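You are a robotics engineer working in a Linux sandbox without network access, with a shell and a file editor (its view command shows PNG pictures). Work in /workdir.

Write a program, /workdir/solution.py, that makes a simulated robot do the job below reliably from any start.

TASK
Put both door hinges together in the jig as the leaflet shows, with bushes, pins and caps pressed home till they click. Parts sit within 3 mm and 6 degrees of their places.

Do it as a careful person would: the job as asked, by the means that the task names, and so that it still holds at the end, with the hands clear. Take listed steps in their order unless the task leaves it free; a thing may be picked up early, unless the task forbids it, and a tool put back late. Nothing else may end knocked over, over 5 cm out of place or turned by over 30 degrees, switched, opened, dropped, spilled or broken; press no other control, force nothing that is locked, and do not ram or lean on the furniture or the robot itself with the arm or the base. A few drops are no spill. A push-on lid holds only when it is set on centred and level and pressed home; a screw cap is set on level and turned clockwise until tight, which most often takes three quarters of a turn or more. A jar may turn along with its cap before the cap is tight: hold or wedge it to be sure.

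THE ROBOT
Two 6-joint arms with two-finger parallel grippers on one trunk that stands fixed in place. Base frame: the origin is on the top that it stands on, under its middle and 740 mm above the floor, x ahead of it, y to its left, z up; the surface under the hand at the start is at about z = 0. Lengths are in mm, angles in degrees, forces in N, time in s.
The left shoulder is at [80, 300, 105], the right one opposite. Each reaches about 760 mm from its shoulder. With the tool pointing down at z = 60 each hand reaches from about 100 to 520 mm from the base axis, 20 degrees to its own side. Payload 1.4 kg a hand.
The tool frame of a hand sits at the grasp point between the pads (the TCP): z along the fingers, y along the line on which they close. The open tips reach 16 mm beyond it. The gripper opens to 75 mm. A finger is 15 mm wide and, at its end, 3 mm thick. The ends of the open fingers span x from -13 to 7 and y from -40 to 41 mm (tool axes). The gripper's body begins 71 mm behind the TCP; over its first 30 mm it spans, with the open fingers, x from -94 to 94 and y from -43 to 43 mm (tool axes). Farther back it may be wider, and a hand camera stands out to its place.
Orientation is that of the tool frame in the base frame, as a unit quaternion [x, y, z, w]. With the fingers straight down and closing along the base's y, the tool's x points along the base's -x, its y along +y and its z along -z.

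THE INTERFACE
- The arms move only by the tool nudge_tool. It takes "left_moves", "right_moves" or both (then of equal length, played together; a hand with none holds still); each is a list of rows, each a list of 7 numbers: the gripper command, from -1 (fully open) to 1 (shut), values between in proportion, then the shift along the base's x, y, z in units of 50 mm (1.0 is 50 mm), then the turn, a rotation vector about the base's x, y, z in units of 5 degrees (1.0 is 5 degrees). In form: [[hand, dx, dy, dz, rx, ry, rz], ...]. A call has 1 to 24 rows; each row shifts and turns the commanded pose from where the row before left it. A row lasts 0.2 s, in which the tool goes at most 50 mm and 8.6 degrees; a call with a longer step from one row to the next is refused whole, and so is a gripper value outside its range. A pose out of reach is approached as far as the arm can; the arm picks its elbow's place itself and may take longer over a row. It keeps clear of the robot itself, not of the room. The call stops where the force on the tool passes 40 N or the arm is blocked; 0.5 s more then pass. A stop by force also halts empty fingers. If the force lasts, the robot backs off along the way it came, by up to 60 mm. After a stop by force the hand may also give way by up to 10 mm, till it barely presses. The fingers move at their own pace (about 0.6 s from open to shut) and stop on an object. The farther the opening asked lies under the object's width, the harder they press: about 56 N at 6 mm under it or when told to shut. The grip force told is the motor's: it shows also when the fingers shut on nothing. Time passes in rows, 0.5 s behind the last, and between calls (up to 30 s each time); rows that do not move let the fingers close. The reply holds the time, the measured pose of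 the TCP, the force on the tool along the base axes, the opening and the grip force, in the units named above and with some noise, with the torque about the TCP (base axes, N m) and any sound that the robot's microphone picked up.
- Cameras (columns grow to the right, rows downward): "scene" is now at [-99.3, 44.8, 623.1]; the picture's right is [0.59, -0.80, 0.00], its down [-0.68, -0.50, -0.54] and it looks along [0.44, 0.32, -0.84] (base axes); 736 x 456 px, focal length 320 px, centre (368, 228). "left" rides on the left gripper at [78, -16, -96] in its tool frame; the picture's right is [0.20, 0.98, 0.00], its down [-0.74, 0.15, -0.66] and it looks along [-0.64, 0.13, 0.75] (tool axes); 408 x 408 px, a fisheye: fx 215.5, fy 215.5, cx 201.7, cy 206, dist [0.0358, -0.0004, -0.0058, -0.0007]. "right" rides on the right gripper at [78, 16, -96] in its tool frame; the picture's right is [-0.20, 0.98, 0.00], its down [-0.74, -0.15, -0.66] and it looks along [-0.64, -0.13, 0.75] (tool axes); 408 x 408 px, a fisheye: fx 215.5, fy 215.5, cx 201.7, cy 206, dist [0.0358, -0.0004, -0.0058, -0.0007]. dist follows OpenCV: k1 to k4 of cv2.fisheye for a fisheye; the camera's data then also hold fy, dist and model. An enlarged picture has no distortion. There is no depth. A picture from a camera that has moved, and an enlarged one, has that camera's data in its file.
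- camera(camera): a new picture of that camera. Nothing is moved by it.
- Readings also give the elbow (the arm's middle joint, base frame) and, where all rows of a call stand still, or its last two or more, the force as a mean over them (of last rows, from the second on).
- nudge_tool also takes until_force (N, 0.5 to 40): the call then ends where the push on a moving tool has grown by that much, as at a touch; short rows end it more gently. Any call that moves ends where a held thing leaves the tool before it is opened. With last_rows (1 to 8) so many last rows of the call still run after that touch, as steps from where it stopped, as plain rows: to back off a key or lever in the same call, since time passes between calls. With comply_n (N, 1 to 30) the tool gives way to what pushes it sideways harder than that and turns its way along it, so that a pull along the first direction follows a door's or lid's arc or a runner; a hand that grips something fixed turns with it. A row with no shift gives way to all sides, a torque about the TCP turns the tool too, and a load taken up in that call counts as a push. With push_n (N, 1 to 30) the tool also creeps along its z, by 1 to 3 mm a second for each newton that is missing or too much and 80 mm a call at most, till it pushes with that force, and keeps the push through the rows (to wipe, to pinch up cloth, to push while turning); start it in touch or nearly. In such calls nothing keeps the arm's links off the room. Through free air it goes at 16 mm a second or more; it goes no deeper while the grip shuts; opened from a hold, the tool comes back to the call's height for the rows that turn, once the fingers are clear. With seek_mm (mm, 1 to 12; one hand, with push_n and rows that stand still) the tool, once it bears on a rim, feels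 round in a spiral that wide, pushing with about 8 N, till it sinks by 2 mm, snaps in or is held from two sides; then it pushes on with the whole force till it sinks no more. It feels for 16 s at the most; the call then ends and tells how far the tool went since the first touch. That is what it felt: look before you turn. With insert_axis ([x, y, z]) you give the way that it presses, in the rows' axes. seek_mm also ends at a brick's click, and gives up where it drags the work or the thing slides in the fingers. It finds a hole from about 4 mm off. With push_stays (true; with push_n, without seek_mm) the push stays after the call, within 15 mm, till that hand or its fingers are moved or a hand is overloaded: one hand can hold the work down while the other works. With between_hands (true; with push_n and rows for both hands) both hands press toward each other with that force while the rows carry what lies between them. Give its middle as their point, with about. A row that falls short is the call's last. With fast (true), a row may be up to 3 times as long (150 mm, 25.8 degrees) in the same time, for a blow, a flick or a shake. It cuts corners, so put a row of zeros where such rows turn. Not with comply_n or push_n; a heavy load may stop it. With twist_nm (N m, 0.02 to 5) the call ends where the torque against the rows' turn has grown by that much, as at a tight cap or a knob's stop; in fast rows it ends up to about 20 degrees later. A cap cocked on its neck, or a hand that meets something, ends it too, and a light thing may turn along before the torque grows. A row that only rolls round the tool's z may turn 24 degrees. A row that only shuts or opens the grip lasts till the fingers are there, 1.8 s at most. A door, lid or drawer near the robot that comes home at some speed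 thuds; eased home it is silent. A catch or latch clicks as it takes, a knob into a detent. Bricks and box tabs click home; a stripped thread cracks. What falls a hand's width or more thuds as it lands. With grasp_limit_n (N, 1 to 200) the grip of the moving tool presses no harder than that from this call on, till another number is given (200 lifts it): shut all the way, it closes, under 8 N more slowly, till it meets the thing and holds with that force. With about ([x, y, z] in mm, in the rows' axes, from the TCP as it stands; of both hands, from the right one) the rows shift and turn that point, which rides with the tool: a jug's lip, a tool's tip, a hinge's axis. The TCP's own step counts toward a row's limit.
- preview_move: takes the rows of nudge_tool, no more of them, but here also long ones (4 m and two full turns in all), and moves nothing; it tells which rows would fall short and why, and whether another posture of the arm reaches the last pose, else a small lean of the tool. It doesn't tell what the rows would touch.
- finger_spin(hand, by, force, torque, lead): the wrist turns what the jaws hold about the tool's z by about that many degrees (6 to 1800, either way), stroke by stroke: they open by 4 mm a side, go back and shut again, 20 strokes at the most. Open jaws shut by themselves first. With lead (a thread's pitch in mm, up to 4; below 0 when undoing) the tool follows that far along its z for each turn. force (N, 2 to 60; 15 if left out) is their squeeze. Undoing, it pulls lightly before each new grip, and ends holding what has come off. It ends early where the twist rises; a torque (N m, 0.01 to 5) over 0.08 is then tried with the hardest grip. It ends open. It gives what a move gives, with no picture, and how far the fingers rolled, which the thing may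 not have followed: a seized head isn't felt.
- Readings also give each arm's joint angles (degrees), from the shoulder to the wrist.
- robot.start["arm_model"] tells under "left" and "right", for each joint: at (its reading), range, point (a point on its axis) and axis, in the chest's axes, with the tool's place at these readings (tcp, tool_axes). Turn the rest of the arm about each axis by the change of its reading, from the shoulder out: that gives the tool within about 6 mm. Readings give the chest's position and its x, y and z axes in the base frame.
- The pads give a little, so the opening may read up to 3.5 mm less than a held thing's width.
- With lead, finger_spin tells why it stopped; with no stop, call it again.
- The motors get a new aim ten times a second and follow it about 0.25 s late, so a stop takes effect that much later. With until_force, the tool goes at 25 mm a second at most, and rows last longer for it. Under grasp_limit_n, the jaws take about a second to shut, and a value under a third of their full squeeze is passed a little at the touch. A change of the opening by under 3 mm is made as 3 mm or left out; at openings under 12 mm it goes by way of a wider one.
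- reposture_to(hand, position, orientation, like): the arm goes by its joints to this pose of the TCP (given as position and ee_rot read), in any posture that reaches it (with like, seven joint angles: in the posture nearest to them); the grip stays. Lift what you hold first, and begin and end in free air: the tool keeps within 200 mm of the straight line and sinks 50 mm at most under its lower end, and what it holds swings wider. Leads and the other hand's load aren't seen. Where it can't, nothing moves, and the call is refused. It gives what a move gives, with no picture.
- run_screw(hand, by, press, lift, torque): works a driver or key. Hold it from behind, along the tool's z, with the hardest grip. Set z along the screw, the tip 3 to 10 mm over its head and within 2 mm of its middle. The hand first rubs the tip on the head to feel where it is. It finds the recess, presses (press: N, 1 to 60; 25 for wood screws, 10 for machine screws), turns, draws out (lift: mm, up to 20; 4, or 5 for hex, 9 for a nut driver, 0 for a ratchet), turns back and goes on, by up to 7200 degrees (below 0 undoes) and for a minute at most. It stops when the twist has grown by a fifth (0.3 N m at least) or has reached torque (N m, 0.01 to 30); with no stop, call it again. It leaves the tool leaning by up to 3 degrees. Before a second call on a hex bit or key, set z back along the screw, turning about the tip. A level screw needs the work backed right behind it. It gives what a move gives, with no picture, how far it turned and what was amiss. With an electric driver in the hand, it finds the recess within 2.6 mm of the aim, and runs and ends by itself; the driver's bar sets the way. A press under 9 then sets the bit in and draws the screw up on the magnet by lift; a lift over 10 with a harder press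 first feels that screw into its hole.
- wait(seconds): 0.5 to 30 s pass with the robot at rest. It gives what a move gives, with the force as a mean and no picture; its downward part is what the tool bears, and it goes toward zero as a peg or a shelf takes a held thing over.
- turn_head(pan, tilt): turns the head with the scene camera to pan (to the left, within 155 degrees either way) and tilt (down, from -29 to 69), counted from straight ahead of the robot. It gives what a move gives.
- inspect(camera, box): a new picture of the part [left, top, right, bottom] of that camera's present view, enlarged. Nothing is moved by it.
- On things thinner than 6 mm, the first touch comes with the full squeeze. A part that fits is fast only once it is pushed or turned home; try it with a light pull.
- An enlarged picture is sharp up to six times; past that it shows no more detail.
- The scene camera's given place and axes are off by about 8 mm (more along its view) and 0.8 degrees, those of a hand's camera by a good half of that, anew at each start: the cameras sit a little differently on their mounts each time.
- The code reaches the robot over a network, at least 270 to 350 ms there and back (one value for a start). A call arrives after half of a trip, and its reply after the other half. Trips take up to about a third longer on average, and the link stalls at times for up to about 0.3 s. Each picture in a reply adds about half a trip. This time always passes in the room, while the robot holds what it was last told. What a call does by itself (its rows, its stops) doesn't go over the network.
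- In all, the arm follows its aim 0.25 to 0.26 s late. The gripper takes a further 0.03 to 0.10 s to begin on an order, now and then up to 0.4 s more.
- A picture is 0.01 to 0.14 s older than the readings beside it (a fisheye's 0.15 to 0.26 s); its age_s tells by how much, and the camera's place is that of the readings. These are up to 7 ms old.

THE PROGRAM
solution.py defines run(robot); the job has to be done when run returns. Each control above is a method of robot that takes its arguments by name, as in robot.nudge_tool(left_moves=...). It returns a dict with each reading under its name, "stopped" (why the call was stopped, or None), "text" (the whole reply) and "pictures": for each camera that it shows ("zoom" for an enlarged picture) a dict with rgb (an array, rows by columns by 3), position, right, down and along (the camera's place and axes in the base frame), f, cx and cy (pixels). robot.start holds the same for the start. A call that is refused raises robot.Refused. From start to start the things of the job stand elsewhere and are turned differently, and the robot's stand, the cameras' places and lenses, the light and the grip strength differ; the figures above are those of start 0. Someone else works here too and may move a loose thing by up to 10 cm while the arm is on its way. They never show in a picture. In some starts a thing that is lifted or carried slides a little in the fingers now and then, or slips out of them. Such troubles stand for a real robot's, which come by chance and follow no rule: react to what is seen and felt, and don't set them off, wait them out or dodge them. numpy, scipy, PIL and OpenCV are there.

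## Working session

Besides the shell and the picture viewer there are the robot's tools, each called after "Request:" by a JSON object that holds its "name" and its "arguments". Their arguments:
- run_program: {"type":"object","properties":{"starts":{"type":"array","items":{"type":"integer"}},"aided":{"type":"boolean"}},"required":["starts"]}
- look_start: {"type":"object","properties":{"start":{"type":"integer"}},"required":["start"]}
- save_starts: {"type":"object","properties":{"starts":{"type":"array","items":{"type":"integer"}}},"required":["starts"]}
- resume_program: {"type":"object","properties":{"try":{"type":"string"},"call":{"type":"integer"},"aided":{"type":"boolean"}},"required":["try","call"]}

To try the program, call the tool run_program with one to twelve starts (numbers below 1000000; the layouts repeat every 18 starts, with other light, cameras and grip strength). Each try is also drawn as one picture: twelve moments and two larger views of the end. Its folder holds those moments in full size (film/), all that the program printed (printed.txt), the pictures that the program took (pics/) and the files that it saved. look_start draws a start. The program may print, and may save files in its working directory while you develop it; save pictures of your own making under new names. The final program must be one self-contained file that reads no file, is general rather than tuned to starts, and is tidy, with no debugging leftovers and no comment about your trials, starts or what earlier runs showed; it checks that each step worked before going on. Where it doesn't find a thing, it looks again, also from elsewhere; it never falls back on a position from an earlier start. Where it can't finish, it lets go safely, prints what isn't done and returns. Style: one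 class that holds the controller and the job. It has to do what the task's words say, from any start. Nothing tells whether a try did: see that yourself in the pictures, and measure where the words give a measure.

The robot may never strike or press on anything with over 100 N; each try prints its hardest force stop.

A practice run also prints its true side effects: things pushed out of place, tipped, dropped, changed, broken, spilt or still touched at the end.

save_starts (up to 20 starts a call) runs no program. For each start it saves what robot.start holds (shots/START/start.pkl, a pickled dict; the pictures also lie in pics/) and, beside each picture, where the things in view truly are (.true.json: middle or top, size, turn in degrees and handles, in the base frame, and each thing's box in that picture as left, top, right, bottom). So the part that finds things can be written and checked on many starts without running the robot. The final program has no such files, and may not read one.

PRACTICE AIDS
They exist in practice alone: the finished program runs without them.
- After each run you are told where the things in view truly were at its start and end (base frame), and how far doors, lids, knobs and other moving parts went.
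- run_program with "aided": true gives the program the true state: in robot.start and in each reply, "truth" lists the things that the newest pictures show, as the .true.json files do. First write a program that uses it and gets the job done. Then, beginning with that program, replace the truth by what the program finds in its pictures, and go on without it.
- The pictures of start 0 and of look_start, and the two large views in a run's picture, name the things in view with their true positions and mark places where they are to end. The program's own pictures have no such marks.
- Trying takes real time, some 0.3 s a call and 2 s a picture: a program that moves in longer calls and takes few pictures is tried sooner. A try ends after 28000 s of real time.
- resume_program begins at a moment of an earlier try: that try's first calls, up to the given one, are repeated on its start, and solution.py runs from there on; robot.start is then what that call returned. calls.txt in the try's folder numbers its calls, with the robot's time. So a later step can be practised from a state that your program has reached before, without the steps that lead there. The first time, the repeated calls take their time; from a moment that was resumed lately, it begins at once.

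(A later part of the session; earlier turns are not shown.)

```bash
cd /workdir && cat src/30_vision.py src/40_core.py
```

```text
# -------------------------------------------------------------------- vision
FAR, CELL = 1e5, 5.0
GRID = np.stack(np.meshgrid(np.arange(-450, 800, CELL), np.arange(-950, 950, CELL), 0, indexing="ij"), -1)[:, :, 0]
GLOBE = unit(np.random.default_rng(0).normal(size=(80, 3)))


def ramp(v, low, high):
    return np.clip((v - low) / (high - low), 0, 1)


def likeness(rgb, look):
    """How much each pixel looks like the material, from 0 to 1."""
    r, g, b = np.moveaxis(np.asarray(rgb, np.float32), -1, 0)
    top = np.maximum(np.maximum(r, g), b) + 6
    if look == "yellow":
        return ramp((np.minimum(r, 1.25 * g) - b) / top, 0.25, 0.5) * ramp((r - g) / top, -0.25, -0.1)
    if look == "brass":  # olive where it mirrors the bench
        return ramp((np.minimum(r, 1.25 * g) - b) / top, 0.04, 0.2) * ramp((r - g) / top, -0.4, -0.25)
    if look == "blue":
        return ramp((b - r) / top, 0.2, 0.4) * ramp((b - g) / top, 0.05, 0.15)
    if look == "red":
        return ramp((r - np.maximum(g, b)) / top, 0.2, 0.4)
    if look == "bench":
        return ramp((g - r) / top, 0.1, 0.22) * ramp((g - b) / top, -0.02, 0.04)
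    if look == "paper":
        return ramp(r, 70, 100) * ramp((r - g) / top, -0.15, -0.05)
    if look == "dark":
        return (1 - ramp(top, 130, 190)) * (1 - ramp(top - np.minimum(np.minimum(r, g), b), 24, 40))
    return np.ones_like(r)


COLOURED = ("yellow", "brass", "blue", "red", "paper")


def white_balance(rgb):
    """Gains that give the green bench the same tint in every camera."""
    r, g, b = np.float32(rgb).reshape(-1, 3).T
    bench = (g > 1.1 * r) & (g > 0.97 * b) & (g > 40)
    if bench.mean() < 0.02:
        return np.ones(3, np.float32)
    return np.float32([0.68 / np.median(r[bench] / g[bench]), 1, 0.87 / np.median(b[bench] / g[bench])])


def view_of(rgb, f, centre, depth):
    """A picture ready for measuring. depth tells how far away the robot is where it shows."""
    return SimpleNamespace(rgb=rgb, tone=16 * np.sqrt(rgb), f=f, centre=centre, depth=depth, maps={})


def whole_view(view):
    """The same lens with a far wider picture in which nothing is hidden."""
    return SimpleNamespace(rgb=np.broadcast_to(0, (9000, 9000, 3)), depth=np.broadcast_to(FAR, (9000, 9000)), f=view.f, centre=view.centre + 4000)


def shrunk(view, scale):
    rgb, depth = (cv2.resize(image, None, fx=scale, fy=scale, interpolation=way)
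                  for image, way in ((view.rgb, cv2.INTER_AREA), (view.depth, cv2.INTER_NEAREST)))
    return view_of(cv2.GaussianBlur(rgb, (0, 0), 0.5), view.f * scale, (view.centre + 0.5) * scale - 0.5, depth)


def project(view, P):
    return view.centre + view.f * P[..., :2] / np.maximum(P[..., 2:], 1.0)


def outline(view, model, pose, others=()):
    """The model's edge points that the camera sees, with the picture's normals there.

    pose is the model's frame in the camera's; others are (model, pose) pairs that may hide it."""
    eye = inv(pose)[:3, 3]
    ray = unit(eye - model.P)
    a, b = (ray * model.A).sum(1), (ray * model.B).sum(1)
    border = (a * b < 0) & ~model.inner
    uv = project(view, apply(pose, model.P))
    keep = (border | (model.sharp & (np.maximum(a, b) > 0.08))) & (apply(pose, model.P)[:, 2] > 20)
    keep &= (uv > 3).all(1) & (uv < np.array(view.rgb.shape[1::-1]) - 4).all(1)
    i = np.flatnonzero(keep)
    i = i[view.depth[uv[i, 1].astype(int), uv[i, 0].astype(int)] > apply(pose, model.P[i])[:, 2]]
    i = i[~crossed(model.solids, model.P[i], eye - model.P[i], -0.15)]
    for other, at in others:
        to_other = inv(at) @ pose
        P = apply(to_other, model.P[i])
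        i = i[~crossed(other.solids, P, inv(at)[:3, 3] - P, 0.8)]
    P, T, A, B, ray, border = model.P[i], model.T[i], model.A[i], model.B[i], ray[i], border[i]
    out = unit(np.cross(T, ray))
    out *= np.where((out * (A + B)).sum(1) < 0, -1, 1)[:, None]
    bulge = np.where(border[:, None], out, unit(A + B))
    P = P + model.radius[i, None] * (bulge - (A + B) / (1 + (A * B).sum(1))[:, None])
    uv = project(view, apply(pose, P))
    along = unit(project(view, apply(pose, P + 0.1 * T)) - uv)
    normal = along[:, ::-1] * [1, -1]
    normal *= np.sign(((project(view, apply(pose, P + 0.1 * out)) - uv) * normal).sum(1) + 1e-12)[:, None]
    look = model.look[i]
    alone = np.zeros(len(i), bool)
    for name in set(look) & set(COLOURED):
        k = np.flatnonzero((look == name) & ~model.hole[i])
        Q = model.P[i[k]] + 0.6 * out[k]
        alone[k] = ~crossed([s for s in model.solids if s.look == name], Q + 60 * ray[k], -260 * ray[k], 0)
    weight = np.where(alone, 1.0, np.where(border, 0.8, np.where(model.inner[i], 0.35, 0.55)))
    return SimpleNamespace(P=P, uv=uv, normal=normal, look=look, alone=alone, hole=model.hole[i], weight=weight)


def silhouette(view, pieces, pose):
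    """A mask of where the pieces show in the picture."""
    mask = np.zeros(view.depth.shape, np.uint8)
    for piece in pieces:
        P = apply(pose, np.vstack([piece.points, piece.edges[:, :3]]))
        if (P[:, 2] > 20).sum() > 2:
            cv2.fillConvexPoly(mask, cv2.convexHull(project(view, P[P[:, 2] > 20]).astype(np.int32)), 1)
    return mask


def edge_peaks(view, line, reach, count=3):
    """For each outline point, the strongest steps of colour along its normal: offsets in pixels and strengths."""
    steps = np.arange(-reach - 3, reach + 3.1, 0.5)
    at = line.uv[:, None] + steps[:, None] * line.normal[:, None]
    tone = 0
    for k in (-1.5, 0, 1.5):
        q = (at + k * line.normal[:, None, ::-1] * [1, -1]).astype(np.float32)
        tone = tone + cv2.remap(view.tone, q[..., 0], q[..., 1], cv2.INTER_LINEAR, borderMode=cv2.BORDER_REPLICATE) / 3
    slope = norm(tone[:, 2:] - tone[:, :-2])
    left, mid, right = slope[:, 3:-5], slope[:, 4:-4], slope[:, 5:-3]
    strength = np.where((mid >= left) & (mid > right), mid.clip(1.0) - 1.0, 0)
    strength = strength / (strength + 8)
    for name in set(line.look):
        k = (line.look == name) & ~line.hole
        like = likeness((tone[k] / 16) ** 2, name)
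        inside, outside = like[:, :-10], like[:, 10:]
        if name in COLOURED:
            inside = inside * np.where(line.alone[k, None], (inside - outside).clip(0) ** 0.5, outside)
        strength[k] *= 0.03 + 0.97 * inside
    offset = steps[5:-5] + 0.25 * (left - right) / np.minimum(left - 2 * mid + right, -1e-6) * (strength > 0)
    best = np.argsort(-strength, axis=1)[:, :count]
    return np.take_along_axis(offset, best, 1), np.take_along_axis(strength, best, 1)


def refine(view, model, pose, prior, sigma, others=(), reaches=(8, 4, 2)):
    """Pull the model onto the picture's edges. sigma says how far it may lie from the prior, in its own axes.

    Returns the pose, the shares of the outline and of the holes' rims that were found, and the information that the picture gave."""
    inverse = np.diag(1 / np.asarray(sigma, float) ** 2) if np.ndim(sigma) == 1 else np.linalg.inv(sigma)
    found, support, information = 0.0, 0.0, np.zeros((6, 6))
    for reach in reaches:
        line = outline(view, model, pose, others)
        if len(line.P) < 8:
            return SimpleNamespace(pose=pose, found=0.0, holes=0.0, support=0.0, information=np.zeros((6, 6)), count=0)
        offset, strength = edge_peaks(view, line, reach)
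        trust = line.weight * min(1.0, 60 / len(line.P)) ** 0.5
        for spread in np.linspace(0.7, 0.3, 4) * reach:
            C = apply(pose, line.P)
            miss = offset - ((project(view, C) - line.uv) * line.normal).sum(1)[:, None]
            vote = strength * np.exp(-0.5 * (miss / spread) ** 2)
            error = (vote * miss).sum(1) / (vote.sum(1) + 1e-9)
            w = trust * vote.max(1) / max(0.35, 0.3 * spread) ** 2
            g = np.c_[line.normal, -(line.normal * C[:, :2]).sum(1) / C[:, 2]] * (view.f / C[:, 2:]) @ pose[:3, :3]
            J = np.c_[g, np.radians(np.cross(line.P, g))]
            information = (J.T * w) @ J
            pull = inverse @ twist(inv(prior) @ pose)
            pose = pose @ screw(np.linalg.solve(information + inverse, J.T @ (w * error) - pull))
        hit = (np.minimum(strength / 0.3, 1) * np.exp(-0.5 * (miss / 0.8) ** 2)).max(1)
        found = (hit @ line.weight) / line.weight.sum()
        support = (hit * strength.max(1) ** 0.5) @ line.weight
    holes = (hit[line.hole].sum() + 2) / (line.hole.sum() + 6)
    return SimpleNamespace(pose=pose, found=found, holes=holes, support=support, information=information, count=len(line.P))


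def edge_maps(view, look):
    """Half-size maps of edge strength for eight directions."""
    if look not in view.maps:
        image = 120 * likeness(view.rgb, look)[..., None] if look in COLOURED else view.tone
        image = cv2.resize(image, None, fx=0.5, fy=0.5, interpolation=cv2.INTER_AREA)
        gx, gy = (np.atleast_3d(cv2.Sobel(image, -1, *d)) / 8 for d in ((1, 0), (0, 1)))
        size = [norm(gx * np.cos(a) + gy * np.sin(a)) for a in np.arange(8) * np.pi / 8]
        maps = [(size[k] - size[k - 4]) / (size[k] + 5) for k in range(8)]
        view.maps[look] = [cv2.GaussianBlur(np.maximum(m, 0.4 * m).astype(np.float32), (0, 0), 1.3) for m in maps]
    return view.maps[look]


def slide(view, model, pose, reach, others=()):
    """Shift the model across the picture, by up to reach mm, to where its outline fits best."""
    line = outline(view, model, pose, others)
    if len(line.P) < 8:
        return 0.0, pose
    depth = apply(pose, line.P)[:, 2].mean()
    n = int(np.clip(reach * view.f / depth / 2, 2, 110))
    use = np.flatnonzero(line.alone | ((line.weight > 0.4) & ~np.isin(line.look, COLOURED)))
    use = use[::len(use) // 200 + 1]
    looks = np.where(line.alone, line.look, "any")[use]
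    maps = {look: [np.pad(m, n + 2) for m in edge_maps(view, look)] for look in set(looks)}
    turn = np.round(np.arctan2(line.normal[:, 1], line.normal[:, 0]) * 8 / np.pi).astype(int) % 8
    total = np.zeros((2 * n + 1, 2 * n + 1), np.float32)
    for (u, v), k, look in zip(np.round(line.uv[use] / 2 - 0.25).astype(int) + 2, turn[use], looks):
        total += maps[look][k][v:v + 2 * n + 1, u:u + 2 * n + 1]
    grid = np.arange(-n, n + 1) / n
    total *= 1 - 0.15 * (grid[:, None] ** 2 + grid ** 2)
    v, u = np.unravel_index(total.argmax(), total.shape)
    return total[v, u] / (len(use) + 20), shifted(pose, np.array([u - n, v - n, 0]) * 2 * depth / view.f)


def locate(view, model, prior, spread, others):
    """Find the model near the prior: slide it from a number of guesses, then refine the best of them."""
    ray = inv(prior)[:3, 3] - model.middle
    across = np.eye(3) - np.outer(unit(ray), unit(ray))
    reach = 2.5 * np.sqrt(0.8 + np.diag(across @ spread[:3, :3] @ across).max())
    pixels, turn = reach * view.f / norm(ray), min(np.sqrt(np.diag(spread)[3:].max()), 20)
    rng = np.random.default_rng(0)
    guesses = []
    for k in range(int(np.clip(pixels / 5, 1, 10) + turn)):
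        pose = prior @ screw((k > 0) * rng.multivariate_normal(np.zeros(6), spread))
        was, now = apply(prior, model.middle), apply(pose, model.middle)
        guesses.append(slide(view, model, shifted(pose, was * now[2] / was[2] - now), reach, others))
    guesses.sort(key=lambda guess: -guess[0])
    starts = [prior] + [pose for _, pose in guesses[:1 + 2 * (pixels > 20) + int(turn / 2)]]
    fits = [refine(view, model, pose, prior, spread, others) for pose in starts]
    inverse = np.linalg.inv(spread)

    def merit(fit):
        d = twist(inv(prior) @ fit.pose)
        return fit.support * np.exp(-0.006 * d @ inverse @ d)

    best = max(fits, key=merit)
    return refine(view, model, best.pose, prior, spread, others, reaches=(3, 2))


def search(view, camera, model, poses, reach, others=(), lean=1.0):
    """The best fit of the model among poses in the base frame, each of which may be off by the reach and tilted by lean."""
    eye, distance = camera[:3, 3], norm(apply(poses[0], model.middle) - camera[:3, 3])
    small = shrunk(view, min(1.0, 130 * distance / model.size / view.f))
    guesses = []
    for pose in poses:
        score, moved = slide(small, model, inv(camera) @ pose, reach, others)
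        was, ray = apply(pose, model.middle), apply(camera @ moved, model.middle) - eye
        guesses.append((score, shifted(pose, eye + ray * (was[2] - eye[2]) / ray[2] - was)))
    guesses.sort(key=lambda guess: -guess[0])
    fits = []
    for _, pose in guesses[:5 + min(len(poses) // 30, 25)]:
        A = carry(inv(pose) @ frame(apply(pose, model.middle)))
        spread = A @ np.diag(np.array([reach, reach, 0.015 * distance + (lean - 1) / 2, lean, lean, 10]) ** 2) @ A.T
        prior = inv(camera) @ pose
        fit = refine(small, model, prior, prior, spread, others, (6, 4, 2))
        fits.append(refine(view, model, fit.pose, prior, spread, others, (5, 3, 2)))
    return max(fits, key=lambda fit: fit.support * fit.found * (1 + fit.holes))
class HingeAssembly:
    """Keeps a running estimate of the robot and the parts, moves the arms, and works through the leaflet."""

    def __init__(self, robot):
        self.robot = robot
        self.state = robot.start
        self.nodes = {}
        self.cov = np.zeros((0, 0))
        self.head = self.read_pose(robot.start["pictures"]["scene"])
        self.declare("scene camera", "head", np.eye(4), (5, 5, 8, 0.6, 0.6, 0.6))
        self.gains = {camera: white_balance(picture["rgb"]) for camera, picture in robot.start["pictures"].items()}
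        self.arms = {}
        for hand in SIDE:
            tool = self.reading(hand)
            joints = backward(hand, tool)
            self.arms[hand] = SimpleNamespace(aim=tool, joints=joints, lag=np.zeros(6), bias=np.zeros(6), opening=75.0, load=None,
                                              width=0.0, aside=False, place=None, rest=joints, parked=True, known=False, barred=[], pathless=0, steady=FAR)
            for kind, sigma in ERRORS.items():
                self.declare(f"{hand} {kind}", None, np.zeros(6), sigma)
            self.declare(hand + " camera", hand, MOUNT[hand], (4, 4, 4, 0.35, 0.35, 0.35))
        self.wall = self.active = self.sighting = None
        self.bench = np.zeros(GRID.shape[:2], np.float32)
        self.chance = np.random.default_rng(0)
        self.clicks = 0
        self.undone = {}

    # ---------------------------------------------------------- the estimate
    def declare(self, name, parent, value, sigma):
        """Start the estimate of a pose in its parent's frame (or of six joint errors) afresh."""
        if name not in self.nodes:
            self.nodes[name] = SimpleNamespace(slot=slice(len(self.cov), len(self.cov) + 6), misses=[], tries=0, clicks=0)
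            self.cov = np.pad(self.cov, (0, 6))
        node = self.nodes[name]
        node.parent, node.value, node.lost, node.absences = parent, value, False, 0
        self.cov[node.slot] = self.cov[:, node.slot] = 0
        self.loosen(name, sigma)

    def spread_of(self, name, sigma, about=None):
        """The covariance of a doubt along a pose's own axes, or along those of a frame given in its parent's."""
        A = np.eye(6) if about is None else carry(inv(self.nodes[name].value) @ about)
        return A @ (np.diag(np.square(sigma)) if np.ndim(sigma) == 1 else sigma) @ A.T

    def loosen(self, name, sigma, about=None):
        slot = self.nodes[name].slot
        self.cov[slot, slot] += self.spread_of(name, sigma, about)

    def joint_errors(self, hand, joints):
        return sum(share * self.nodes[f"{hand} {kind}"].value for kind, share in error_shares(joints).items()) + wrist_sag(hand, joints)

    def true_joints(self, hand):
        arm = self.arms[hand]
        return arm.joints + self.joint_errors(hand, arm.joints) - arm.lag

    def trace(self, name):
        """The pose in the base frame, and how it depends on everything that is estimated."""
        J = np.zeros((6, len(self.cov)))
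        if name in (None, "head"):
            return (self.head if name else np.eye(4)), J
        if name in SIDE:
            frames = chain(name, self.true_joints(name))
            axes = joint_axes(frames)
            for kind, share in error_shares(self.arms[name].joints).items():
                J[:, self.nodes[f"{name} {kind}"].slot] = share * axes
            return frames[-1], J
        node = self.nodes[name]
        T, J = self.trace(node.parent)
        T = T @ node.value
        J[:, node.slot] += carry(T)
        return T, J

    def pose(self, name, within=None):
        return inv(self.trace(within)[0]) @ self.trace(name)[0]

    def relation(self, name, within):
        (T, J), (W, K) = self.trace(name), self.trace(within)
        return inv(W) @ T, carry(inv(T)) @ (J - K)

    def learn(self, J, spread, step, information):
        """Pass a correction of one relative pose on to everything that it depends on."""
        gain = self.cov @ J.T @ np.linalg.inv(spread)
        self.cov -= gain @ (spread - np.linalg.inv(np.linalg.inv(spread) + information)) @ gain.T
        self.cov = (self.cov + self.cov.T) / 2
        change = gain @ step
        for node in self.nodes.values():
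            node.value = node.value + change[node.slot] if node.value.ndim == 1 else node.value @ screw(change[node.slot])

    def assume(self, name, within, pose, sigma, point=(0, 0, 0)):
        """Learn that the thing has this pose within another, to sigma along the other's axes at a point of the thing."""
        now, J = self.relation(name, within)
        spread = J @ self.cov @ J.T + 1e-4 * np.eye(6)
        A = carry(inv(frame(apply(now, point))) @ now)
        information = A.T @ np.diag(1 / np.square(sigma, dtype=float)) @ A
        self.learn(J, spread, np.linalg.solve(np.linalg.inv(spread) + information, information @ twist(inv(now) @ pose)), information)

    def hand_over(self, name, parent):
        """From now on the thing moves with another parent."""
        node = self.nodes[name]
        node.value, J = self.relation(name, parent)
        node.parent = parent
        A = np.eye(len(self.cov))
        A[node.slot] = J
        self.cov = A @ self.cov @ A.T

    def is_lost(self, name):
        return name in self.nodes and (self.nodes[name].lost or self.is_lost(self.nodes[name].parent))

    def riders(self, carrier):
        """All that moves with the carrier."""
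        return [rider for name in self.things() if self.nodes[name].parent == carrier for rider in [name] + self.riders(name)]

    def things(self):
        return [name for name in self.nodes if kind_of(name) in SHAPES and not self.is_lost(name)]

    def model(self, name):
        if name in SIDE:
            return finger_shape(round(self.state[name + "_gripper_width"], 1))
        return SHAPES[kind_of(name)]

    def middle(self, name):
        return apply(self.pose(name), self.model(name).middle)

    def bounds(self, name, margin=0.0):
        model = self.model(name)
        low, high = ((-25, model.low[1] + 12, -20), (10, model.high[1] - 12, 16)) if name in SIDE else (model.low, model.high)
        return apply(self.pose(name), corners(np.subtract(low, margin), np.add(high, margin)))

    def trail(self, *what):
        pass
```

```bash
cd /workdir && cat src/41_look.py src/42_move.py
```

```text
    # --------------------------------------------------------------- looking
    @staticmethod
    def read_pose(picture):
        u, _, v = np.linalg.svd(np.array([picture["right"], picture["down"], picture["along"]], float).T)
        return frame(picture["position"], u @ v)

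    def picture(self, camera, points=None):
        """A picture of that camera, enlarged as far as it still takes in the points."""
        lens = self.robot.start["pictures"][camera]
        middle = np.array(lens["rgb"].shape[1::-1]) / 2
        half = middle * (0.8 if camera in SIDE else 1)
        if points is not None:
            P = apply(inv(self.pose(camera + " camera")), points)
            angle = np.arctan2(norm(P[:, :2]), P[:, 2]).clip(0, 1.2)
            radius = angle * (1 + lens["dist"][0] * angle ** 2) if camera in SIDE else np.tan(angle)
            uv = np.clip((lens["cx"], lens["cy"]) + lens["f"] * radius[:, None] * unit(P[:, :2]), middle - half, middle + half)
            small = middle * max((np.ptp(uv, axis=0) / middle).max() / 2, 0.18)
            middle, half = np.clip((uv.min(0) + uv.max(0)) / 2, middle - half + small, middle + half - small), small
        picture = self.ask("inspect", camera=camera, box=[int(v) for v in np.r_[middle - half, middle + half]])["pictures"]["zoom"]
        if camera not in SIDE:
            self.head = self.read_pose(picture)
        rgb = cv2.GaussianBlur(np.float32(picture["rgb"]) * self.gains[camera], (0, 0), 0.8)
        view = view_of(rgb, float(picture["f"]), np.array([picture["cx"], picture["cy"]]) - 0.5, np.full(rgb.shape[:2], FAR, np.float32))
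        if points is not None and view.f > 5.5 * norm(P.mean(0)):
            view = shrunk(view, 5 * norm(P.mean(0)) / view.f)
        view.source, view.camera = camera, camera + " camera"
        self.shade(view)
        return view

    def shade(self, view):
        """Mark where the robot itself shows in the picture."""
        balls = [np.c_[np.linspace(*POLE[:2], 60), np.full(60, POLE[2])]]
        for hand, arm in self.arms.items():
            own = arm_balls(hand, arm.opening)
            own = own[own[:, 0] < (2 if hand == view.source else 7)]
            balls.append(np.c_[place_balls(chain(hand, self.true_joints(hand)), own), own[:, 4]])
        balls = np.vstack(balls)
        P = apply(inv(self.pose(view.camera)), balls[:, :3])
        for k in np.argsort(-P[:, 2]):
            if P[k, 2] > max(2 * balls[k, 3], 0.4 * norm(P[k])):
                rays = unit(P[k]) + balls[k, 3] / norm(P[k]) * GLOBE
                cv2.fillConvexPoly(view.depth, cv2.convexHull(project(view, 1000 * rays).astype(np.int32)), float(P[k, 2]))

    def screens(self, view, name):
        """The things that may hide this one in the picture, with their poses in the camera's frame."""
        names = self.things() + [view.source] * (view.source in SIDE)
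        return [(self.model(n), self.pose(n, view.camera)) for n in names if n != name]

    def observe(self, view, name, doubt=None, about=None):
        """Find the thing in the picture near where it is expected, and learn from it. Tells whether it was found.

        A doubt says how far it may have moved meanwhile; that is believed only where it fits the picture clearly better."""
        prior, J = self.relation(name, view.camera)
        model, kind, best = self.model(name), kind_of(name), None
        ray = inv(prior)[:3, 3] - model.middle
        spread = J @ self.cov @ J.T + 0.01 * np.eye(6)
        spread[:3, :3] += np.outer(ray, ray) * (0.002 if name == "jig" else 0.025 if kind in ROUND else 0.006) ** 2
        for more in [np.zeros((6, 6))] + ([] if doubt is None else [self.spread_of(name, doubt, about)]):
            fit = locate(view, model, prior, spread + more, self.screens(view, name))
            fit.step, fit.more = twist(inv(prior) @ fit.pose), more
            surprise = fit.step @ np.linalg.solve(spread + more, fit.step)
            allowed = 150 if fit.found > 0.7 and fit.count > 200 else 60 if doubt is None else 30
            if fit.found >= (0.45 if kind in LOOKS else 0.5) and fit.count >= 15 and surprise < allowed:
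                best = fit if not best or fit.support > 1.12 * best.support and fit.found > best.found else best
            if not more.any() or best is None or best is fit:
                self.trail("observe", view, name, prior, fit, surprise)
        if name in self.nodes:
            self.nodes[name].absences = 0 if best else self.nodes[name].absences + (fit.count > 60 and fit.found < 0.35)
        if best:
            if best.more.any():
                self.loosen(name, best.more)
            self.learn(J, spread + best.more, best.step, best.information)
        return bool(best)

    def look(self, hand, name, margin, doubt=None):
        """Take a picture of the thing and observe it. Tells whether it was found."""
        return self.observe(self.picture(hand, self.bounds(name, margin)), name, doubt)

    # ------------------------------------------------------------- searching
    def from_above(self, view, image, height):
        """The image as a map of the bench at that height."""
        P = apply(inv(self.pose(view.camera)), GRID + height * Z)
        uv = np.where(P[..., 2:] > 30, project(view, P), -9).astype(np.float32)
        return cv2.remap(np.float32(image), uv[..., 0], uv[..., 1], cv2.INTER_LINEAR)

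    def spots(self, view, name, near):
        """Places where something of the thing's colour and size lies that nothing known accounts for, the likeliest first."""
        kind, model = kind_of(name), self.model(name)
        known = cv2.dilate(np.uint8(view.depth < FAR), np.ones((3, 3) if near is None else (19, 19)))
        ground, nests = np.zeros_like(known), np.zeros_like(known)
        tops = [SHAPES["jig"], SHAPES["board"]] * (near is not None) + [FEET] * (kind in LOOKS)
        for other, at in self.screens(view, name) + [(FEET, inv(self.pose(view.camera)))]:
            mask = ground if any(other is top for top in tops) else known
            mask |= silhouette(view, other.solids, at)
            nests |= silhouette(view, [piece for piece in other.solids if piece.look == "yellow"], at)
        known, bench, grey = cv2.dilate(known, np.ones((3, 3))), likeness(view.rgb, "bench"), view.rgb.mean(2) + 1
        if kind in LOOKS:
            own = likeness(view.rgb, LOOKS[kind]) * (1 - 0.75 * (kind == "bush") * cv2.dilate(nests, np.ones((5, 5))))
        else:
            darker = ramp(1 - grey / cv2.dilate(grey, np.ones((31, 31))), 0.15, 0.4)
            own = np.where(ground, darker, 1) * (1 - bench) * (1 - (kind != "board") * likeness(view.rgb, "brass"))
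        layers = np.dstack([own * (1 - known), np.maximum(bench, ground) * (1 - known), 1 - known])
        own, around, shown = np.moveaxis(self.from_above(view, layers, min(model.middle[2], 22)), -1, 0)
        narrow, wide = (lambda image, share=share: cv2.GaussianBlur(image, (0, 0), share * model.size / CELL) for share in (0.18, 0.5))
        score = (narrow(own) - wide(own)) * ramp(wide(around) / (wide(shown) + 1e-6), 0.25, 0.55)
        peaks = (score > 0.06) & (score == cv2.dilate(score, np.ones((7, 7))))
        places, eye = GRID[peaks] + min(model.middle[2], 22) * Z, self.pose(view.camera)[:3, 3]
        for place in places[:len(places) * (near is not None)]:
            raised = {top: place + (eye - place) * top / (eye[2] - place[2]) for top in (BOARD_TOP, PLATE_TOP)}
            place[:] = next((spot for top, spot in raised.items() if self.top_at(spot) == top), place)
        doubt = 1 if near is None else 1 + (norm(places[:, :2] - near[:2]) / 120) ** 2
        by_place, by_looks = (np.argsort(np.argsort(-worth)) for worth in (score[peaks] / doubt, score[peaks]))
        return places[np.argsort(np.minimum(by_place, by_looks + 1.5))]

    def top_at(self, spot, margin=0.0):
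        """How high the surface is on which a thing would lie there."""
        tops = [top for name, top in (("jig", PLATE_TOP), ("board", BOARD_TOP)) if name in self.things()
                and (np.abs(apply(inv(self.pose(name)), spot)[:2]) < self.model(name).high[:2] + margin).all()]
        return max(tops, default=0.0)

    def recognise(self, view, name, model, poses, reach, least, lean=1.0):
        """Search the picture for the thing near these poses, and take note of it where it is found.

        Straight edges are everywhere, so a leaf has to show its holes too, unless it has just been sighted there."""
        fit = search(view, self.pose(view.camera), model, poses, reach, self.screens(view, name), lean)
        self.trail("observe", view, name, fit.pose, fit, -1)
        shown = fit.count / max(len(outline(whole_view(view), model, fit.pose).P), 1)
        middle = apply(self.pose(view.camera) @ fit.pose, model.middle)
        expected = self.sighting is not None and norm(middle - self.sighting) < 30
        least += 0.4 * max(0.75 - shown, 0) + 0.7 * max(0.6 - fit.holes, 0) * (kind_of(name) in ("body", "fork") and not expected)
        twins = [other for other in self.things() if other != name and kind_of(other) == kind_of(name)]
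        if fit.found < least or fit.count < 40 or any(norm(self.middle(twin) - middle) < 0.4 * model.size for twin in twins):
            return False
        ray = inv(fit.pose)[:3, 3] - model.middle
        self.declare(name, view.camera, fit.pose, np.zeros(6))
        self.loosen(name, np.diag([4, 4, 4, 9, 9, 9]) + np.outer(*[np.r_[0.04 * ray, 0, 0, 0]] * 2), fit.pose @ frame(model.middle))
        self.hand_over(name, None)
        if lean == 1:
            at = self.pose(name)
            rest = max(poses, key=lambda pose: pose[2, :3] @ at[2, :3])
            level = flat(0, 0, 0, yaw_of(at @ inv(rest))) @ rest
            level[:2, 3] += (apply(at, model.middle) - apply(level, model.middle))[:2]
            self.assume(name, None, level, (FAR, FAR, 0.2, 0.1, 0.1, FAR), model.middle)
        return True

    def seek(self, view, name, near, tried):
        """Take a closer look at the places in the picture where the thing may be. Tells whether it was found.

        A part that is lost may have fallen over, and on the jig or at an edge it may lean any way."""
        kind, model = kind_of(name), self.model(name)
        if kind == "leaflet":
            return self.seek_leaflet(view)
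        if kind == "board":
            model = group(model, [(SHAPES[part], np.array([x, y, z])) for part, (x, z) in BOARD.items() for y in (-40, 40)])
        misses = self.nodes[name].misses if near is not None else []
        fresh = [spot for spot in self.spots(view, name, near) if all(norm(spot - other) > 25 for other in tried.setdefault(kind, []))
                 and sum(norm((spot - miss)[:2]) < 25 for miss in misses) < 3]
        for spot in fresh[:4 if near is None else 5]:
            tried[kind].append(spot)
            close = self.picture(view.source, spot + corners(*np.outer((-0.62, 0.62), (1, 1, 0.4)) * (model.size + 20)))
            floor = self.top_at(spot) if near is not None else 0.0
            uneven = near is not None and (floor == PLATE_TOP or self.top_at(spot, model.size / 3) != self.top_at(spot, -model.size / 3))
            nearby = norm(spot - self.pose(view.camera)[:3, 3]) < (1.5 if near is None else 2.5) * model.size
            places = [spot] + [spot + rot(Z * turn) @ X * 0.17 * model.size for turn in range(0, 360 * nearby, 60)]
            poses = [flat(*place[:2], floor, yaw) @ rest for rest in rests(kind)[:1 if near is None else None]
                     for yaw in range(0, 1 if kind in ROUND and abs(rest[2, 2]) > 0.9 else 360, 10) for place in places]
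            if uneven:
                leans = self.chance.normal(0, 8, (len(poses), 3)) * (1, 1, 0)
                poses += [frame(spot + 5 * Z, rot(lean)) @ shifted(pose, -spot) for pose, lean in zip(poses, leans)]
            if self.recognise(close, name, model, poses, 0.3 * model.size, 0.56, 12.0 if uneven else 1.0):
                if kind == "board":
                    self.take_stock(close)
                return True
        return False

    def seek_leaflet(self, view):
        """The leaflet stands behind the jig, with its back to the wall."""
        if "jig" not in self.things():
            return False
        jig = self.pose("jig")
        poses = [jig @ flat(x, 345, 0, yaw) for x in (-100, 0, 100) for yaw in (-12, -6, 0, 6, 12)]
        if not self.recognise(view, "leaflet", SHAPES["leaflet"], poses, 70, 0.5):
            return False
        self.wall = np.r_[-jig[:3, 1], (self.bounds("leaflet") @ jig[:3, 1]).max()]
        return True

    def take_stock(self, view):
        """Put the small parts at their places on the board, each first one at the place that is seen to hold it more surely."""
        board = self.pose("board", view.camera)
        for kind, (x, z) in BOARD.items():
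            places = [frame((x, y, z)) for y in (-40, 40)]
            fits = [refine(view, SHAPES[kind], board @ at, board @ at, (3, 3, 2, 1, 1, 1), [(SHAPES["board"], board)]) for at in places]
            for station, k in enumerate(np.argsort([-fit.found if fit.count > 10 else -0.5 for fit in fits])):
                self.declare(f"{kind} {station}", "board", places[k], (2, 2, 0.3, 0.5, 0.5, 0.01))

    def head_views(self, pans):
        for pan in pans:
            self.ask("turn_head", pan=float(np.clip(pan, -150, 150)), tilt=64.0)
            self.loosen("scene camera", (0.5, 0.5, 0.5, 0.1, 0.1, 0.1))
            view = self.picture("scene")
            self.bench = np.maximum(self.bench, self.from_above(view, likeness(view.rgb, "bench"), 0))
            yield view

    def hand_views(self, near, count, name=None):
        """Pictures from a hand over one part of the bench after another, the nearest to the place first."""
        places = GRID[::30, ::30][cv2.GaussianBlur(self.bench, (0, 0), 10)[::30, ::30] > 0.15]
        for place in [near] + sorted(places, key=lambda place: norm(place - near))[1:count]:
            tools = self.stances(place, (130,))
            costs = {hand: self.costs(hand, tools[:, None], 75) + 3 * (hand != self.active) for hand in SIDE}
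            hand = min(SIDE, key=lambda hand: costs[hand].min())
            if costs[hand].min() < np.inf:
                with suppress(RuntimeError):
                    self.take_turn(hand)
                    self.arms[hand].opening = 75.0
                    self.go(hand, tools[costs[hand].argmin()])
                if name:
                    self.nodes[name].lost = True
                yield self.picture(hand)

    def overviews(self, near):
        """Pictures in which to search: from the working hand, from the head, and then from the hands moved about."""
        if self.active:
            self.grip(self.active, 75 if self.pose(self.active)[2, 3] > FLOOR + 15 else self.arms[self.active].opening)
            yield self.picture(self.active)
        pan = self.robot.start["head pan, tilt"][0] if near is None else np.degrees(np.arctan2(near[1], max(near[0], 0) + 150))
        yield from self.head_views(pan + np.array([0, -45, 45]))
        if self.wall is not None:
            yield from self.hand_views(self.middle("jig") if near is None else near, 5)
            for hand in SIDE:
                self.park(hand)
        yield from self.head_views(pan + np.array([-20, 20, -100, 100]))
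        if self.wall is not None:
            yield from self.hand_views(self.middle("jig") if near is None else near, 16)

    def survey(self):
        """Look from one place after another until the jig, the leaflet, the board and the leaves are found."""
        names = ["jig", "leaflet", "board", "fork 0", "fork 1", "body 0", "body 1"]
        for view in self.overviews(None):
            tried = {}
            names = [name for name in names if not self.seek(view, name, None, tried)]
            if not names:
                return
        raise RuntimeError("can't find the " + " and the ".join(names))

    def find_again(self, name):
        """Search for a lost part around where it was first missed, and tell whether it was found.

        What is seen from afar has to pass a close look too."""
        node = self.nodes[name]
        for view in self.overviews(node.misses[0]):
            self.trail("seek", name)
            self.sighting = None
            if self.seek(view, name, node.misses[0], {}):
                self.sighting = self.middle(name)
                if view.source in SIDE and norm((self.sighting - self.pose(view.source)[:3, 3])[:2]) < 90:
                    return True
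                if all(self.seek(close, name, self.sighting, {}) for close in self.hand_views(self.sighting, 1, name)):
                    return True
                node.misses.append(self.sighting)
        return False
    # ---------------------------------------------------------------- moving
    def reading(self, hand):
        return frame(self.state[hand + "_position"], Rotation.from_quat(self.state[hand + "_ee_rot"]).as_matrix())

    def ask(self, control, **arguments):
        """Work a control. Note the sounds and readings, and what the joints' motion does to their play and their errors."""
        reply = getattr(self.robot, control)(**arguments)
        self.clicks += any(word in str(reply.get("heard")) for word in ("snap", "click"))
        if "left_position" not in reply:
            return reply
        self.state = reply
        for hand, arm in self.arms.items():
            joints = backward(hand, self.reading(hand))
            moved = joints - arm.joints
            arm.joints, arm.lag = joints, np.clip(arm.lag + moved * (np.abs(moved) > 0.1), -PLAY, PLAY)
            slack = self.nodes[hand + " slack"]
            keep = np.exp(-(np.abs(moved).clip(0.1, 1.5) - 0.1) / 4 - (np.abs(moved).max().clip(0.1) - 0.1) / 40)
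            slack.value = slack.value * keep
            self.cov[slack.slot] *= keep[:, None]
            self.cov[:, slack.slot] *= keep
            self.loosen(hand + " slack", SLACK * np.sqrt(1 - keep ** 2))
        return reply

    def send(self, hand, aims, check=False):
        """Play the aims as rows, with check after a preview, and complain if they fall short or the load is gone."""
        arm, rows, poses = self.arms[hand], [], [self.arms[hand].aim]
        for aim in aims:
            last = poses[-1]
            shift, turn = aim[:3, 3] - last[:3, 3], rotvec(aim @ inv(last))
            count = int(max(norm(shift) / 49, norm(turn) / 8.4)) + 1
            rows += [[float(v) for v in np.r_[1 - arm.opening / 37.5, shift / 50 / count, turn / 5 / count]]] * count
            poses += [frame(last[:3, 3] + shift * t, rot(turn * t) @ last[:3, :3]) for t in np.arange(1, count + 1) / count]
        for first in range(0, len(rows), 24):
            moves, ends = {hand + "_moves": rows[first:first + 24]}, poses[first + 1:first + 25]
            if check and self.falls_short(hand, self.ask("preview_move", **moves), ends):
                raise RuntimeError(f"the {hand} arm would meet the robot")
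            reply = self.ask("nudge_tool", **moves)
            arm.aim, short = ends[-1], self.falls_short(hand, reply, ends)
            if short:
                arm.aim, arm.steady = min(poses[first + short - 1:first + 25], key=lambda aim: norm((aim - self.reading(hand))[:3, 3])), 0
            if reply["stopped"]:
                for each in SIDE:
                    self.arms[each].aim = self.reading(each)
            if arm.load and reply[hand + "_gripper_width"] < max(arm.width - 4, arm.width / 2):
                self.lose(self.let_go(hand, None), "slipped out")
            if reply["stopped"] or short:
                raise RuntimeError(f"the {hand} arm was stopped: {reply['stopped'] or 'out of reach'}")

    def falls_short(self, hand, reply, aims):
        """The number of the first row that falls short by the reply, or 0. Postures like that one get less room from now on."""
        told = re.search(r"\(row (\d+):[^()]*short by", reply["text"])
        if told:
            arm, joints = self.arms[hand], backward(hand, aims[min(int(told[1]), len(aims)) - 1])
            posture = joints + self.joint_errors(hand, joints)
            known = sum(norm((posture - barred) * JOINT_WEIGHT) < 12 for barred, _, _ in arm.barred)
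            arm.barred.append((posture, max(own_room(hand, joints, arm.opening), 0) + 4 + 4 * known, 14))
        return min(int(told[1]), len(aims)) if told else 0

    def follow(self, hand, postures, push=None, check=False):
        """Go through the true joint postures, aiming ahead of each by what friction, play and the load take away.

        With push, the tool may touch something, and is to press down with that force at the end."""
        arm, last, aims = self.arms[hand], self.true_joints(hand), []
        errors, lag = self.joint_errors(hand, postures[-1]), arm.lag
        loads = [(apply(self.pose(name, hand), centre), Z * weight) for name in self.riders(hand) for centre, weight in [WEIGHTS[kind_of(name)]]]
        for k, posture in enumerate(postures):
            way = np.clip((posture - last) / 0.08, -1, 1)
            lag = np.clip(lag + 2 * PLAY * way, -PLAY, PLAY)
            lead = yielding(hand, posture, loads + [(14 * Z, -Z * (push or 0) * (k + 1) / len(postures))])
            aims.append(forward(hand, posture - errors + lag + arm.bias + FRICTION * way + lead))
            last = posture
        self.send(hand, aims, check)
        if push is None:
            miss = (last - errors + lag - arm.joints) * (np.abs(way) > 0.7)
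            arm.steady += 1
            if arm.steady < 8:  # after a row fell short, the pose that the robot was left aiming at has to be learnt
                arm.aim = forward(hand, backward(hand, arm.aim) - miss / arm.steady)
            else:
                arm.bias = np.clip(arm.bias + 0.3 * np.clip(miss, -0.6, 0.6), -1.5, 1.5)

    def line(self, hand, goal, pace=12.0, push=None):
        """Take the tool straight to the true pose, by pace mm a row."""
        start = self.pose(hand)
        shift, turn = goal[:3, 3] - start[:3, 3], rotvec(goal @ inv(start))
        count = int(max(norm(shift) / pace, norm(turn) / 3)) + 1
        postures = backward(hand, np.array([frame(start[:3, 3] + shift * t, rot(turn * t) @ start[:3, :3])
                                            for t in np.arange(1, count + 1) / count]))
        if joint_room(hand, postures - self.joint_errors(hand, postures[-1])).min() < -0.5:
            raise RuntimeError(f"the {hand} arm doesn't reach")
        self.follow(hand, postures, push)

    def settle(self, hand, goal, tolerance, pace=5.0):
        """Go to the pose, and again while the readings say that the tool is off it sideways by more than the tolerance."""
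        for attempt in range(4):
            self.line(hand, goal, pace)
            miss = self.pose(hand)[:3, 3] - goal[:3, 3]
            self.trail("settle", miss)
            if attempt and norm(miss) > 7:
                self.arms[hand].barred.append((backward(hand, goal), 100, 4))
                raise RuntimeError(f"the {hand} hand met something")
            if norm(miss[:2]) < tolerance and abs(miss[2]) < 1.2:
                return

    def go(self, hand, goal):
        """Take the tool to the true pose on a clear path, slowing down at the end."""
        postures, last = [], self.true_joints(hand)
        for stop in self.path(hand, backward(hand, goal)):
            a, b = forward(hand, last), forward(hand, stop)
            count = int(max(np.abs(stop - last).max() / 7, norm(a[:3, 3] - b[:3, 3]) / 36, norm(rotvec(b @ inv(a))) / 7)) + 1
            postures += [last + (stop - last) * t for t in np.arange(1, count + 1) / count]
            postures.insert(-1, stop + 0.25 * (last - stop) / count)
            last = stop
        self.arms[hand].pathless = 0
        self.follow(hand, postures, check=True)

    def lift(self, hand, by):
        """Raise the tool by that much, or by as much of it as the arm's joints allow."""
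        goals = np.array([shifted(self.pose(hand), Z * by * share) for share in (1, 0.75, 0.5, 0.25, 0)])
        room = self.room(hand, backward(hand, goals), self.arms[hand].opening, self.true_joints(OTHER[hand]))[:, 0]
        self.line(hand, goals[np.argmax(room >= min(-2, room[-1] - 2))], 10)

    def grip(self, hand, opening):
        self.arms[hand].opening = float(np.clip(opening, 0, 75))
        self.send(hand, [self.arms[hand].aim])

    def let_go(self, hand, parent):
        """Note that the hand's load now rests on the parent."""
        name, self.arms[hand].load = self.arms[hand].load, None
        self.hand_over(name, parent)
        return name

    def lose(self, name, how):
        """Note that the part isn't where it was thought to be."""
        self.nodes[name].misses.append(self.middle(name))
        self.hand_over(name, None)
        self.nodes[name].lost = True
        raise RuntimeError(f"the {name} {how}")
```

```bash
cd /workdir && cat src/43_plan.py
```

```text
    # -------------------------------------------------------------- planning
    def room(self, hand, postures, opening, other=None, skip=None):
        """For each true posture, in mm: the room to the robot itself, the room to the things, and the height of the lowest point.

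        other is the posture of the other arm, at rest if left out. With skip, that thing and the load don't count."""
        arm, far = self.arms[hand], OTHER[hand]
        read = postures - self.joint_errors(hand, arm.joints)
        own = np.minimum(own_room(hand, read, opening) - 5, own_room(hand, postures, opening) + 2)
        own -= np.max([less * np.exp(-(norm((postures - barred) * JOINT_WEIGHT) / wide) ** 2) for barred, less, wide in arm.barred] + [0 * own], axis=0)
        own = np.minimum(own, 4 * (joint_room(hand, read) - 1.5))
        frames, balls, far_balls = chain(hand, postures), arm_balls(hand, opening), arm_balls(far, 75)
        P = place_balls(frames, balls)
        between = cdist(P.reshape(-1, 3), place_balls(chain(far, self.arms[far].rest if other is None else other), far_balls))
        own = np.minimum(own, ((between - far_balls[:, 4]).min(1).reshape(len(P), -1) - balls[:, 4]).min(1) - 20)
        own = np.minimum(own, (P @ self.wall[:3] + self.wall[3] - balls[:, 4]).min(1) - 15)
        big = balls[(balls[:, 0] > 1) & ((balls[:, 0] < 6) | (balls[:, 3] < -50))]
        balls = [finger_tips(opening), big + [0, 0, 0, 0, 5]]
        load = self.riders(hand)
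        if load and not skip:
            points = np.vstack([apply(self.pose(name, hand), self.model(name).dots[::3]) for name in load])
            balls.append(np.c_[np.full(len(points), 6), points, np.zeros(len(points))])
            P = place_balls(frames, balls[-1])
            gaps = [rod_distance(P, a, b) - r for a, b, r in MAST] + [foot_gap(P), norm(P - frames[1][:, None, :3, 3]) - 42]
            own = np.minimum(own, np.min(gaps, axis=(0, 2)) - 4)
        balls = np.vstack(balls)
        P, radius, tools = place_balls(frames, balls), balls[:, 4], frames[-1]
        height = (P[..., 2] - radius).min(1)
        things = height.copy()
        for name in set(self.things()) - {skip, *load}:
            model, at = self.model(name), self.pose(name)
            k = np.flatnonzero(gap_to(model, apply(inv(at), tools[:, :3, 3]), 0) < (600 if name == "leaflet" else 150))
            if len(k):
                gap = (gap_to(model, apply(inv(at), P[k]), 75 if name == "leaflet" else 45) - radius).min(1) - 12 * (name == "leaflet")
                dots = apply(at, model.dots)
                dots = dots[(dots[:, 2] > height[k].min() - 12) & (cdist(dots, tools[k, :3, 3]).min(1) < 100)]
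                if len(dots):
                    local = np.float32(dots - tools[k, None, :3, 3]) @ np.float32(tools[k, :3, :3])
                    gap = np.minimum(gap, finger_gap(local, opening).min(1))
                things[k] = np.minimum(things[k], gap)
        return np.c_[own, things, height]

    def path(self, hand, goal):
        """Postures through which the arm gets to the goal posture, above the parts and clear of everything. A load is kept low."""
        start, other = self.true_joints(hand), self.true_joints(OTHER[hand])
        opening = max(self.arms[hand].opening, self.state[hand + "_gripper_width"])
        ends = forward(hand, np.array([start, goal]))

        def spare(postures):
            return self.room(hand, postures, opening, other) - (0, 10, FLOOR)

        at_ends = spare(np.array([start, goal])).clip(None, 0) - 1
        if at_ends[1, 0] < -8 or at_ends[1, 1] < -13:
            raise RuntimeError(f"the {hand} arm has no room there")

        def free(a, b):
            postures = a + (b - a) * np.linspace(0, 1, int(np.abs(b - a).max() / 2.5) + 2)[:, None]
            away = norm(forward(hand, postures)[:, None, :2, 3] - ends[:, :2, 3])[..., None]
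            return (spare(postures) > (at_ends + away * (0.1, 0.1, 0.5) - (0, 0, 3)).min(1).clip(None, 0)).all()

        if free(start, goal):
            return [goal]
        low, high = sorted((start[0], goal[0]))
        draws = self.chance.uniform((low - 25, 110, 95, -10, -115), (high + 25, 480, 260, 55, 115), (900, 5))
        draws[::2, 1] = 110 + (draws[::2, 1] - 110) / 3
        draws[::3, 2:4] = draws[::3, 2:4] * (1, 0.4) + (140, 38)
        vias = backward(hand, np.array([outward(hand, turn, r, z, pitch) for turn, r, z, pitch, _ in draws]))
        vias[:, 5] = draws[:, 4]
        raised = [shifted(T, Z * z) for T in forward(hand, np.linspace(start, goal, 5)) for z in (15, 30, 50, 75)]
        around = [end + self.chance.uniform(0.05, 0.7, (150, 1)) * (vias[np.argsort(np.abs(vias[:, 0] - end[0]))[:150]] - end) for end in (start, goal)]
        vias = np.vstack([backward(hand, np.array(raised)), vias, *around])
        margins = spare(vias)
        good = (margins > 0).all(1)
        nodes = np.vstack([start, goal, vias[good]])
        toll = np.r_[0, 0, 15 / (margins[good, 0] + 5) + margins[good, 2] / 40 * bool(self.arms[hand].load)]
        lengths = cdist(nodes * JOINT_WEIGHT, nodes * JOINT_WEIGHT) ** 1.5 * (1 + toll + toll[:, None])
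        link = lru_cache(maxsize=None)(lambda i, j: free(nodes[i], nodes[j]))
        for attempt in range(120):
            if attempt == 15:  # long swings keep meeting something, so go in short ones
                lengths[np.abs(nodes[:, 0] - nodes[:, :1]) > 10] = np.inf
            way, onward = [0], dijkstra(lengths, indices=1, return_predecessors=True)[1]
            while onward[way[-1]] >= 0:
                way.append(onward[way[-1]])
            blocked = [(i, j) for i, j in zip(way, way[1:]) if not link(i, j)]
            if way[-1] == 1 and not blocked:
                stops = [0]
                while stops[-1] != 1:
                    stops.append(next(j for j in way[::-1] if link(stops[-1], j)))
                return nodes[stops[1:]]
            for i, j in blocked:
                lengths[i, j] = lengths[j, i] = np.inf
        self.arms[hand].barred.append((goal, 400, 3))
        self.arms[hand].pathless += 1
        raise RuntimeError(f"the {hand} arm finds no path")

    def costs(self, hand, tools, opening, skip=None):
        """What each run of tool poses costs: more near limits and things, and infinite where the arm can't go."""
        postures = backward(hand, tools)
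        ease = joint_room(hand, postures).min(1)
        own, things, opening = np.zeros(len(tools)), np.zeros(len(tools)), np.broadcast_to(opening, len(tools))
        for width in set(opening[ease > 0]):
            k = np.flatnonzero((opening == width) & (ease > 0))
            own[k], things[k], _ = self.room(hand, postures[k].reshape(-1, 6), width, skip=skip).reshape(len(k), -1, 3).min(1).T
        cost = 6 / (things.clip(0.1) + 0.5) + 40 / (own.clip(0) + 4) + 20 / (ease.clip(0) + 3) + np.abs(postures[:, 0, 5]) / 150
        return np.where((own > 0) & (things > 0.7), cost + 5 * self.arms[hand].pathless, np.inf)

    def grip_costs(self, hand, name, grips, way, spare):
        """What it costs to hold the part with each grip through the way's poses, with the fingers open by spare."""
        return self.costs(hand, np.array(way) @ grips.pose[:, None], grips.width + spare, name)

    @staticmethod
    def best_carry(grips, costs_from, costs_to):
        """The cheapest hand and grip for a carry. A round part may arrive turned about its axis."""
        best = SimpleNamespace(cost=np.inf, place=None)
        for hand in costs_from:
            arrival = np.full(grips.family.max(initial=0) + 1, np.inf)
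            np.minimum.at(arrival, grips.family, costs_to[hand])
            total = costs_from[hand] + grips.dislike + arrival[grips.family]
            if total.min(initial=np.inf) < best.cost:
                k = total.argmin()
                best = SimpleNamespace(cost=total[k], hand=hand, grip=grips.pose[k], width=grips.width[k], place=None)
        return best

    def way_up(self, name, pose):
        """The poses of a part as it is lifted off a place or lowered onto it."""
        return [pose, shifted(pose, Z * max(40, FLOOR + 10 - apply(pose, self.model(name).middle)[2] - 12))]

    def way_in(self, name):
        """The poses of a part on the way to its seat, the last one first."""
        step = STEPS[kind_of(name)]
        if kind_of(name) == "fork" and self.has_entered(name):
            return [self.seat(name)]
        (start, _, _), (y, z, _) = step.stops[0], step.stops[-1]
        return [self.seat(name) @ frame(place) for place in ((0, y, z - step.give), (0, start, z - step.give), (0, start, step.hover))]

    def relay(self, name, grips, costs_from, first=None):
        """A free place on the bench where the part can be put down to be taken anew, and the carry to it.

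        Best is one from which it can go on to its seat, next one where it lies more upright than now, and last any other."""
        kind, tilt, best = kind_of(name), tilt_of(self.pose(name)), SimpleNamespace(cost=np.inf, place=None)
        costs_from = {hand: costs for hand, costs in costs_from.items() if costs.min() < np.inf}
        usable = np.isin(grips.family, [family for costs in costs_from.values() for family in grips.family[costs < np.inf]])
        grips, costs_from = chosen(grips, usable), {hand: costs[usable] for hand, costs in costs_from.items()}
        every = grips_of(kind, True)
        to_seat = {hand: self.grip_costs(hand, name, every, self.way_in(name), 7) for hand in SIDE}
        usable = np.isin(every.family, every.family[np.minimum(*to_seat.values()) < np.inf])
        every, to_seat = chosen(every, usable), {hand: costs[usable] for hand, costs in to_seat.items()}
        free = cv2.erode(np.uint8(self.bench > 0.5), np.ones((21, 21))) > 0
        for other in set(self.things()) - {name, *self.riders(name)}:
            free &= gap_to(self.model(other), apply(inv(self.pose(other)), GRID + 5 * Z), 0) > 65
        spots = GRID[free]
        spots = spots[np.argsort(norm(spots - self.middle("jig")) * self.chance.uniform(1, 3, len(spots)))]
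        lies = [rest for rest in rests(kind)[kind == "pin":] if tilt_of(rest) < tilt + 20 or kind == "pin" and tilt_of(rest) < 100]
        if kind in ROUND and tilt > 135:  # the hand can't lay it flat from there, so it is let go leaning and falls on its side
            lies = [resting(kind, (0.9, 0, 0.42)), rests(kind)[-1]]
        places = [flat(*spot[:2], 0, self.chance.uniform(0, 360)) @ lies[k % 2 * self.chance.integers(len(lies))]
                  for k, spot in enumerate(spots[:1500:6])]
        for k, place in enumerate([first] * (first is not None) + places * bool(costs_from)):
            way = self.way_up(name, place)
            carry_to = self.best_carry(grips, costs_from, {hand: self.grip_costs(hand, name, grips, way, 10) for hand in costs_from})
            if carry_to.cost + 15 < best.cost:
                onward = self.best_carry(every, {hand: self.grip_costs(hand, name, every, way, 14) for hand in SIDE}, to_seat)
                carry_to.cost += 8 + min(onward.cost, 1000 + 5 * tilt_of(place) + self.chance.uniform(0, 150))
                carry_to.place = place
                best = min(best, carry_to, key=lambda option: option.cost)
            if best.cost < 26 + k:
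                break
        return best

    def stances(self, point, heights):
        """Tool poses above a point from which the hand's camera sees it."""
        return np.array([frame(np.r_[point[:2], z], pointing(yaw, pitch)) for z in heights
                         for pitch in (-15, 0, 15, 30) for yaw in range(0, 360, 20)])

    def choose_rest(self, hand):
        """Find the posture in which the arm is least in the way of the work."""
        arm, far = self.arms[hand], foot(OTHER[hand])
        tools = np.array([outward(hand, turn, r, z, pitch)
                          for r, z, pitch in ((200, 150, 0), (300, 150, 10), (400, 150, 25)) for turn in range(-150, 151, 10)])
        postures = np.vstack([self.true_joints(hand), backward(hand, tools)])
        balls = arm_balls(hand, 40)
        P = place_balls(chain(hand, postures), balls)
        work = [self.middle(name) for name in self.things() if name != "leaflet" and norm(self.middle(name) - far) < 720]
        rods = [rod for p in work for rod in ((p, p + 250 * Z), (p + 250 * Z, far + 250 * Z))]
        cost = sum(np.exp(-(rod_distance(P, a, b) - balls[:, 4]) / 50).sum(1) for a, b in rods)
        cost = cost + norm((postures - postures[0]) * JOINT_WEIGHT) / 100
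        cost[1:] += 1000 * (self.room(hand, postures[1:], 75, self.true_joints(OTHER[hand]))[:, :2].min(1) < 20)
        arm.rest, arm.parked = postures[0], True
        for _ in range(4):
            best = cost.argmin()
            if best == 0:
                return
            with suppress(RuntimeError):
                self.path(hand, postures[best])
                arm.rest, arm.parked = postures[best], False
                return
            cost[1:] += 1000 * (np.abs(postures[1:, 0] - postures[best, 0]) < 35)
```

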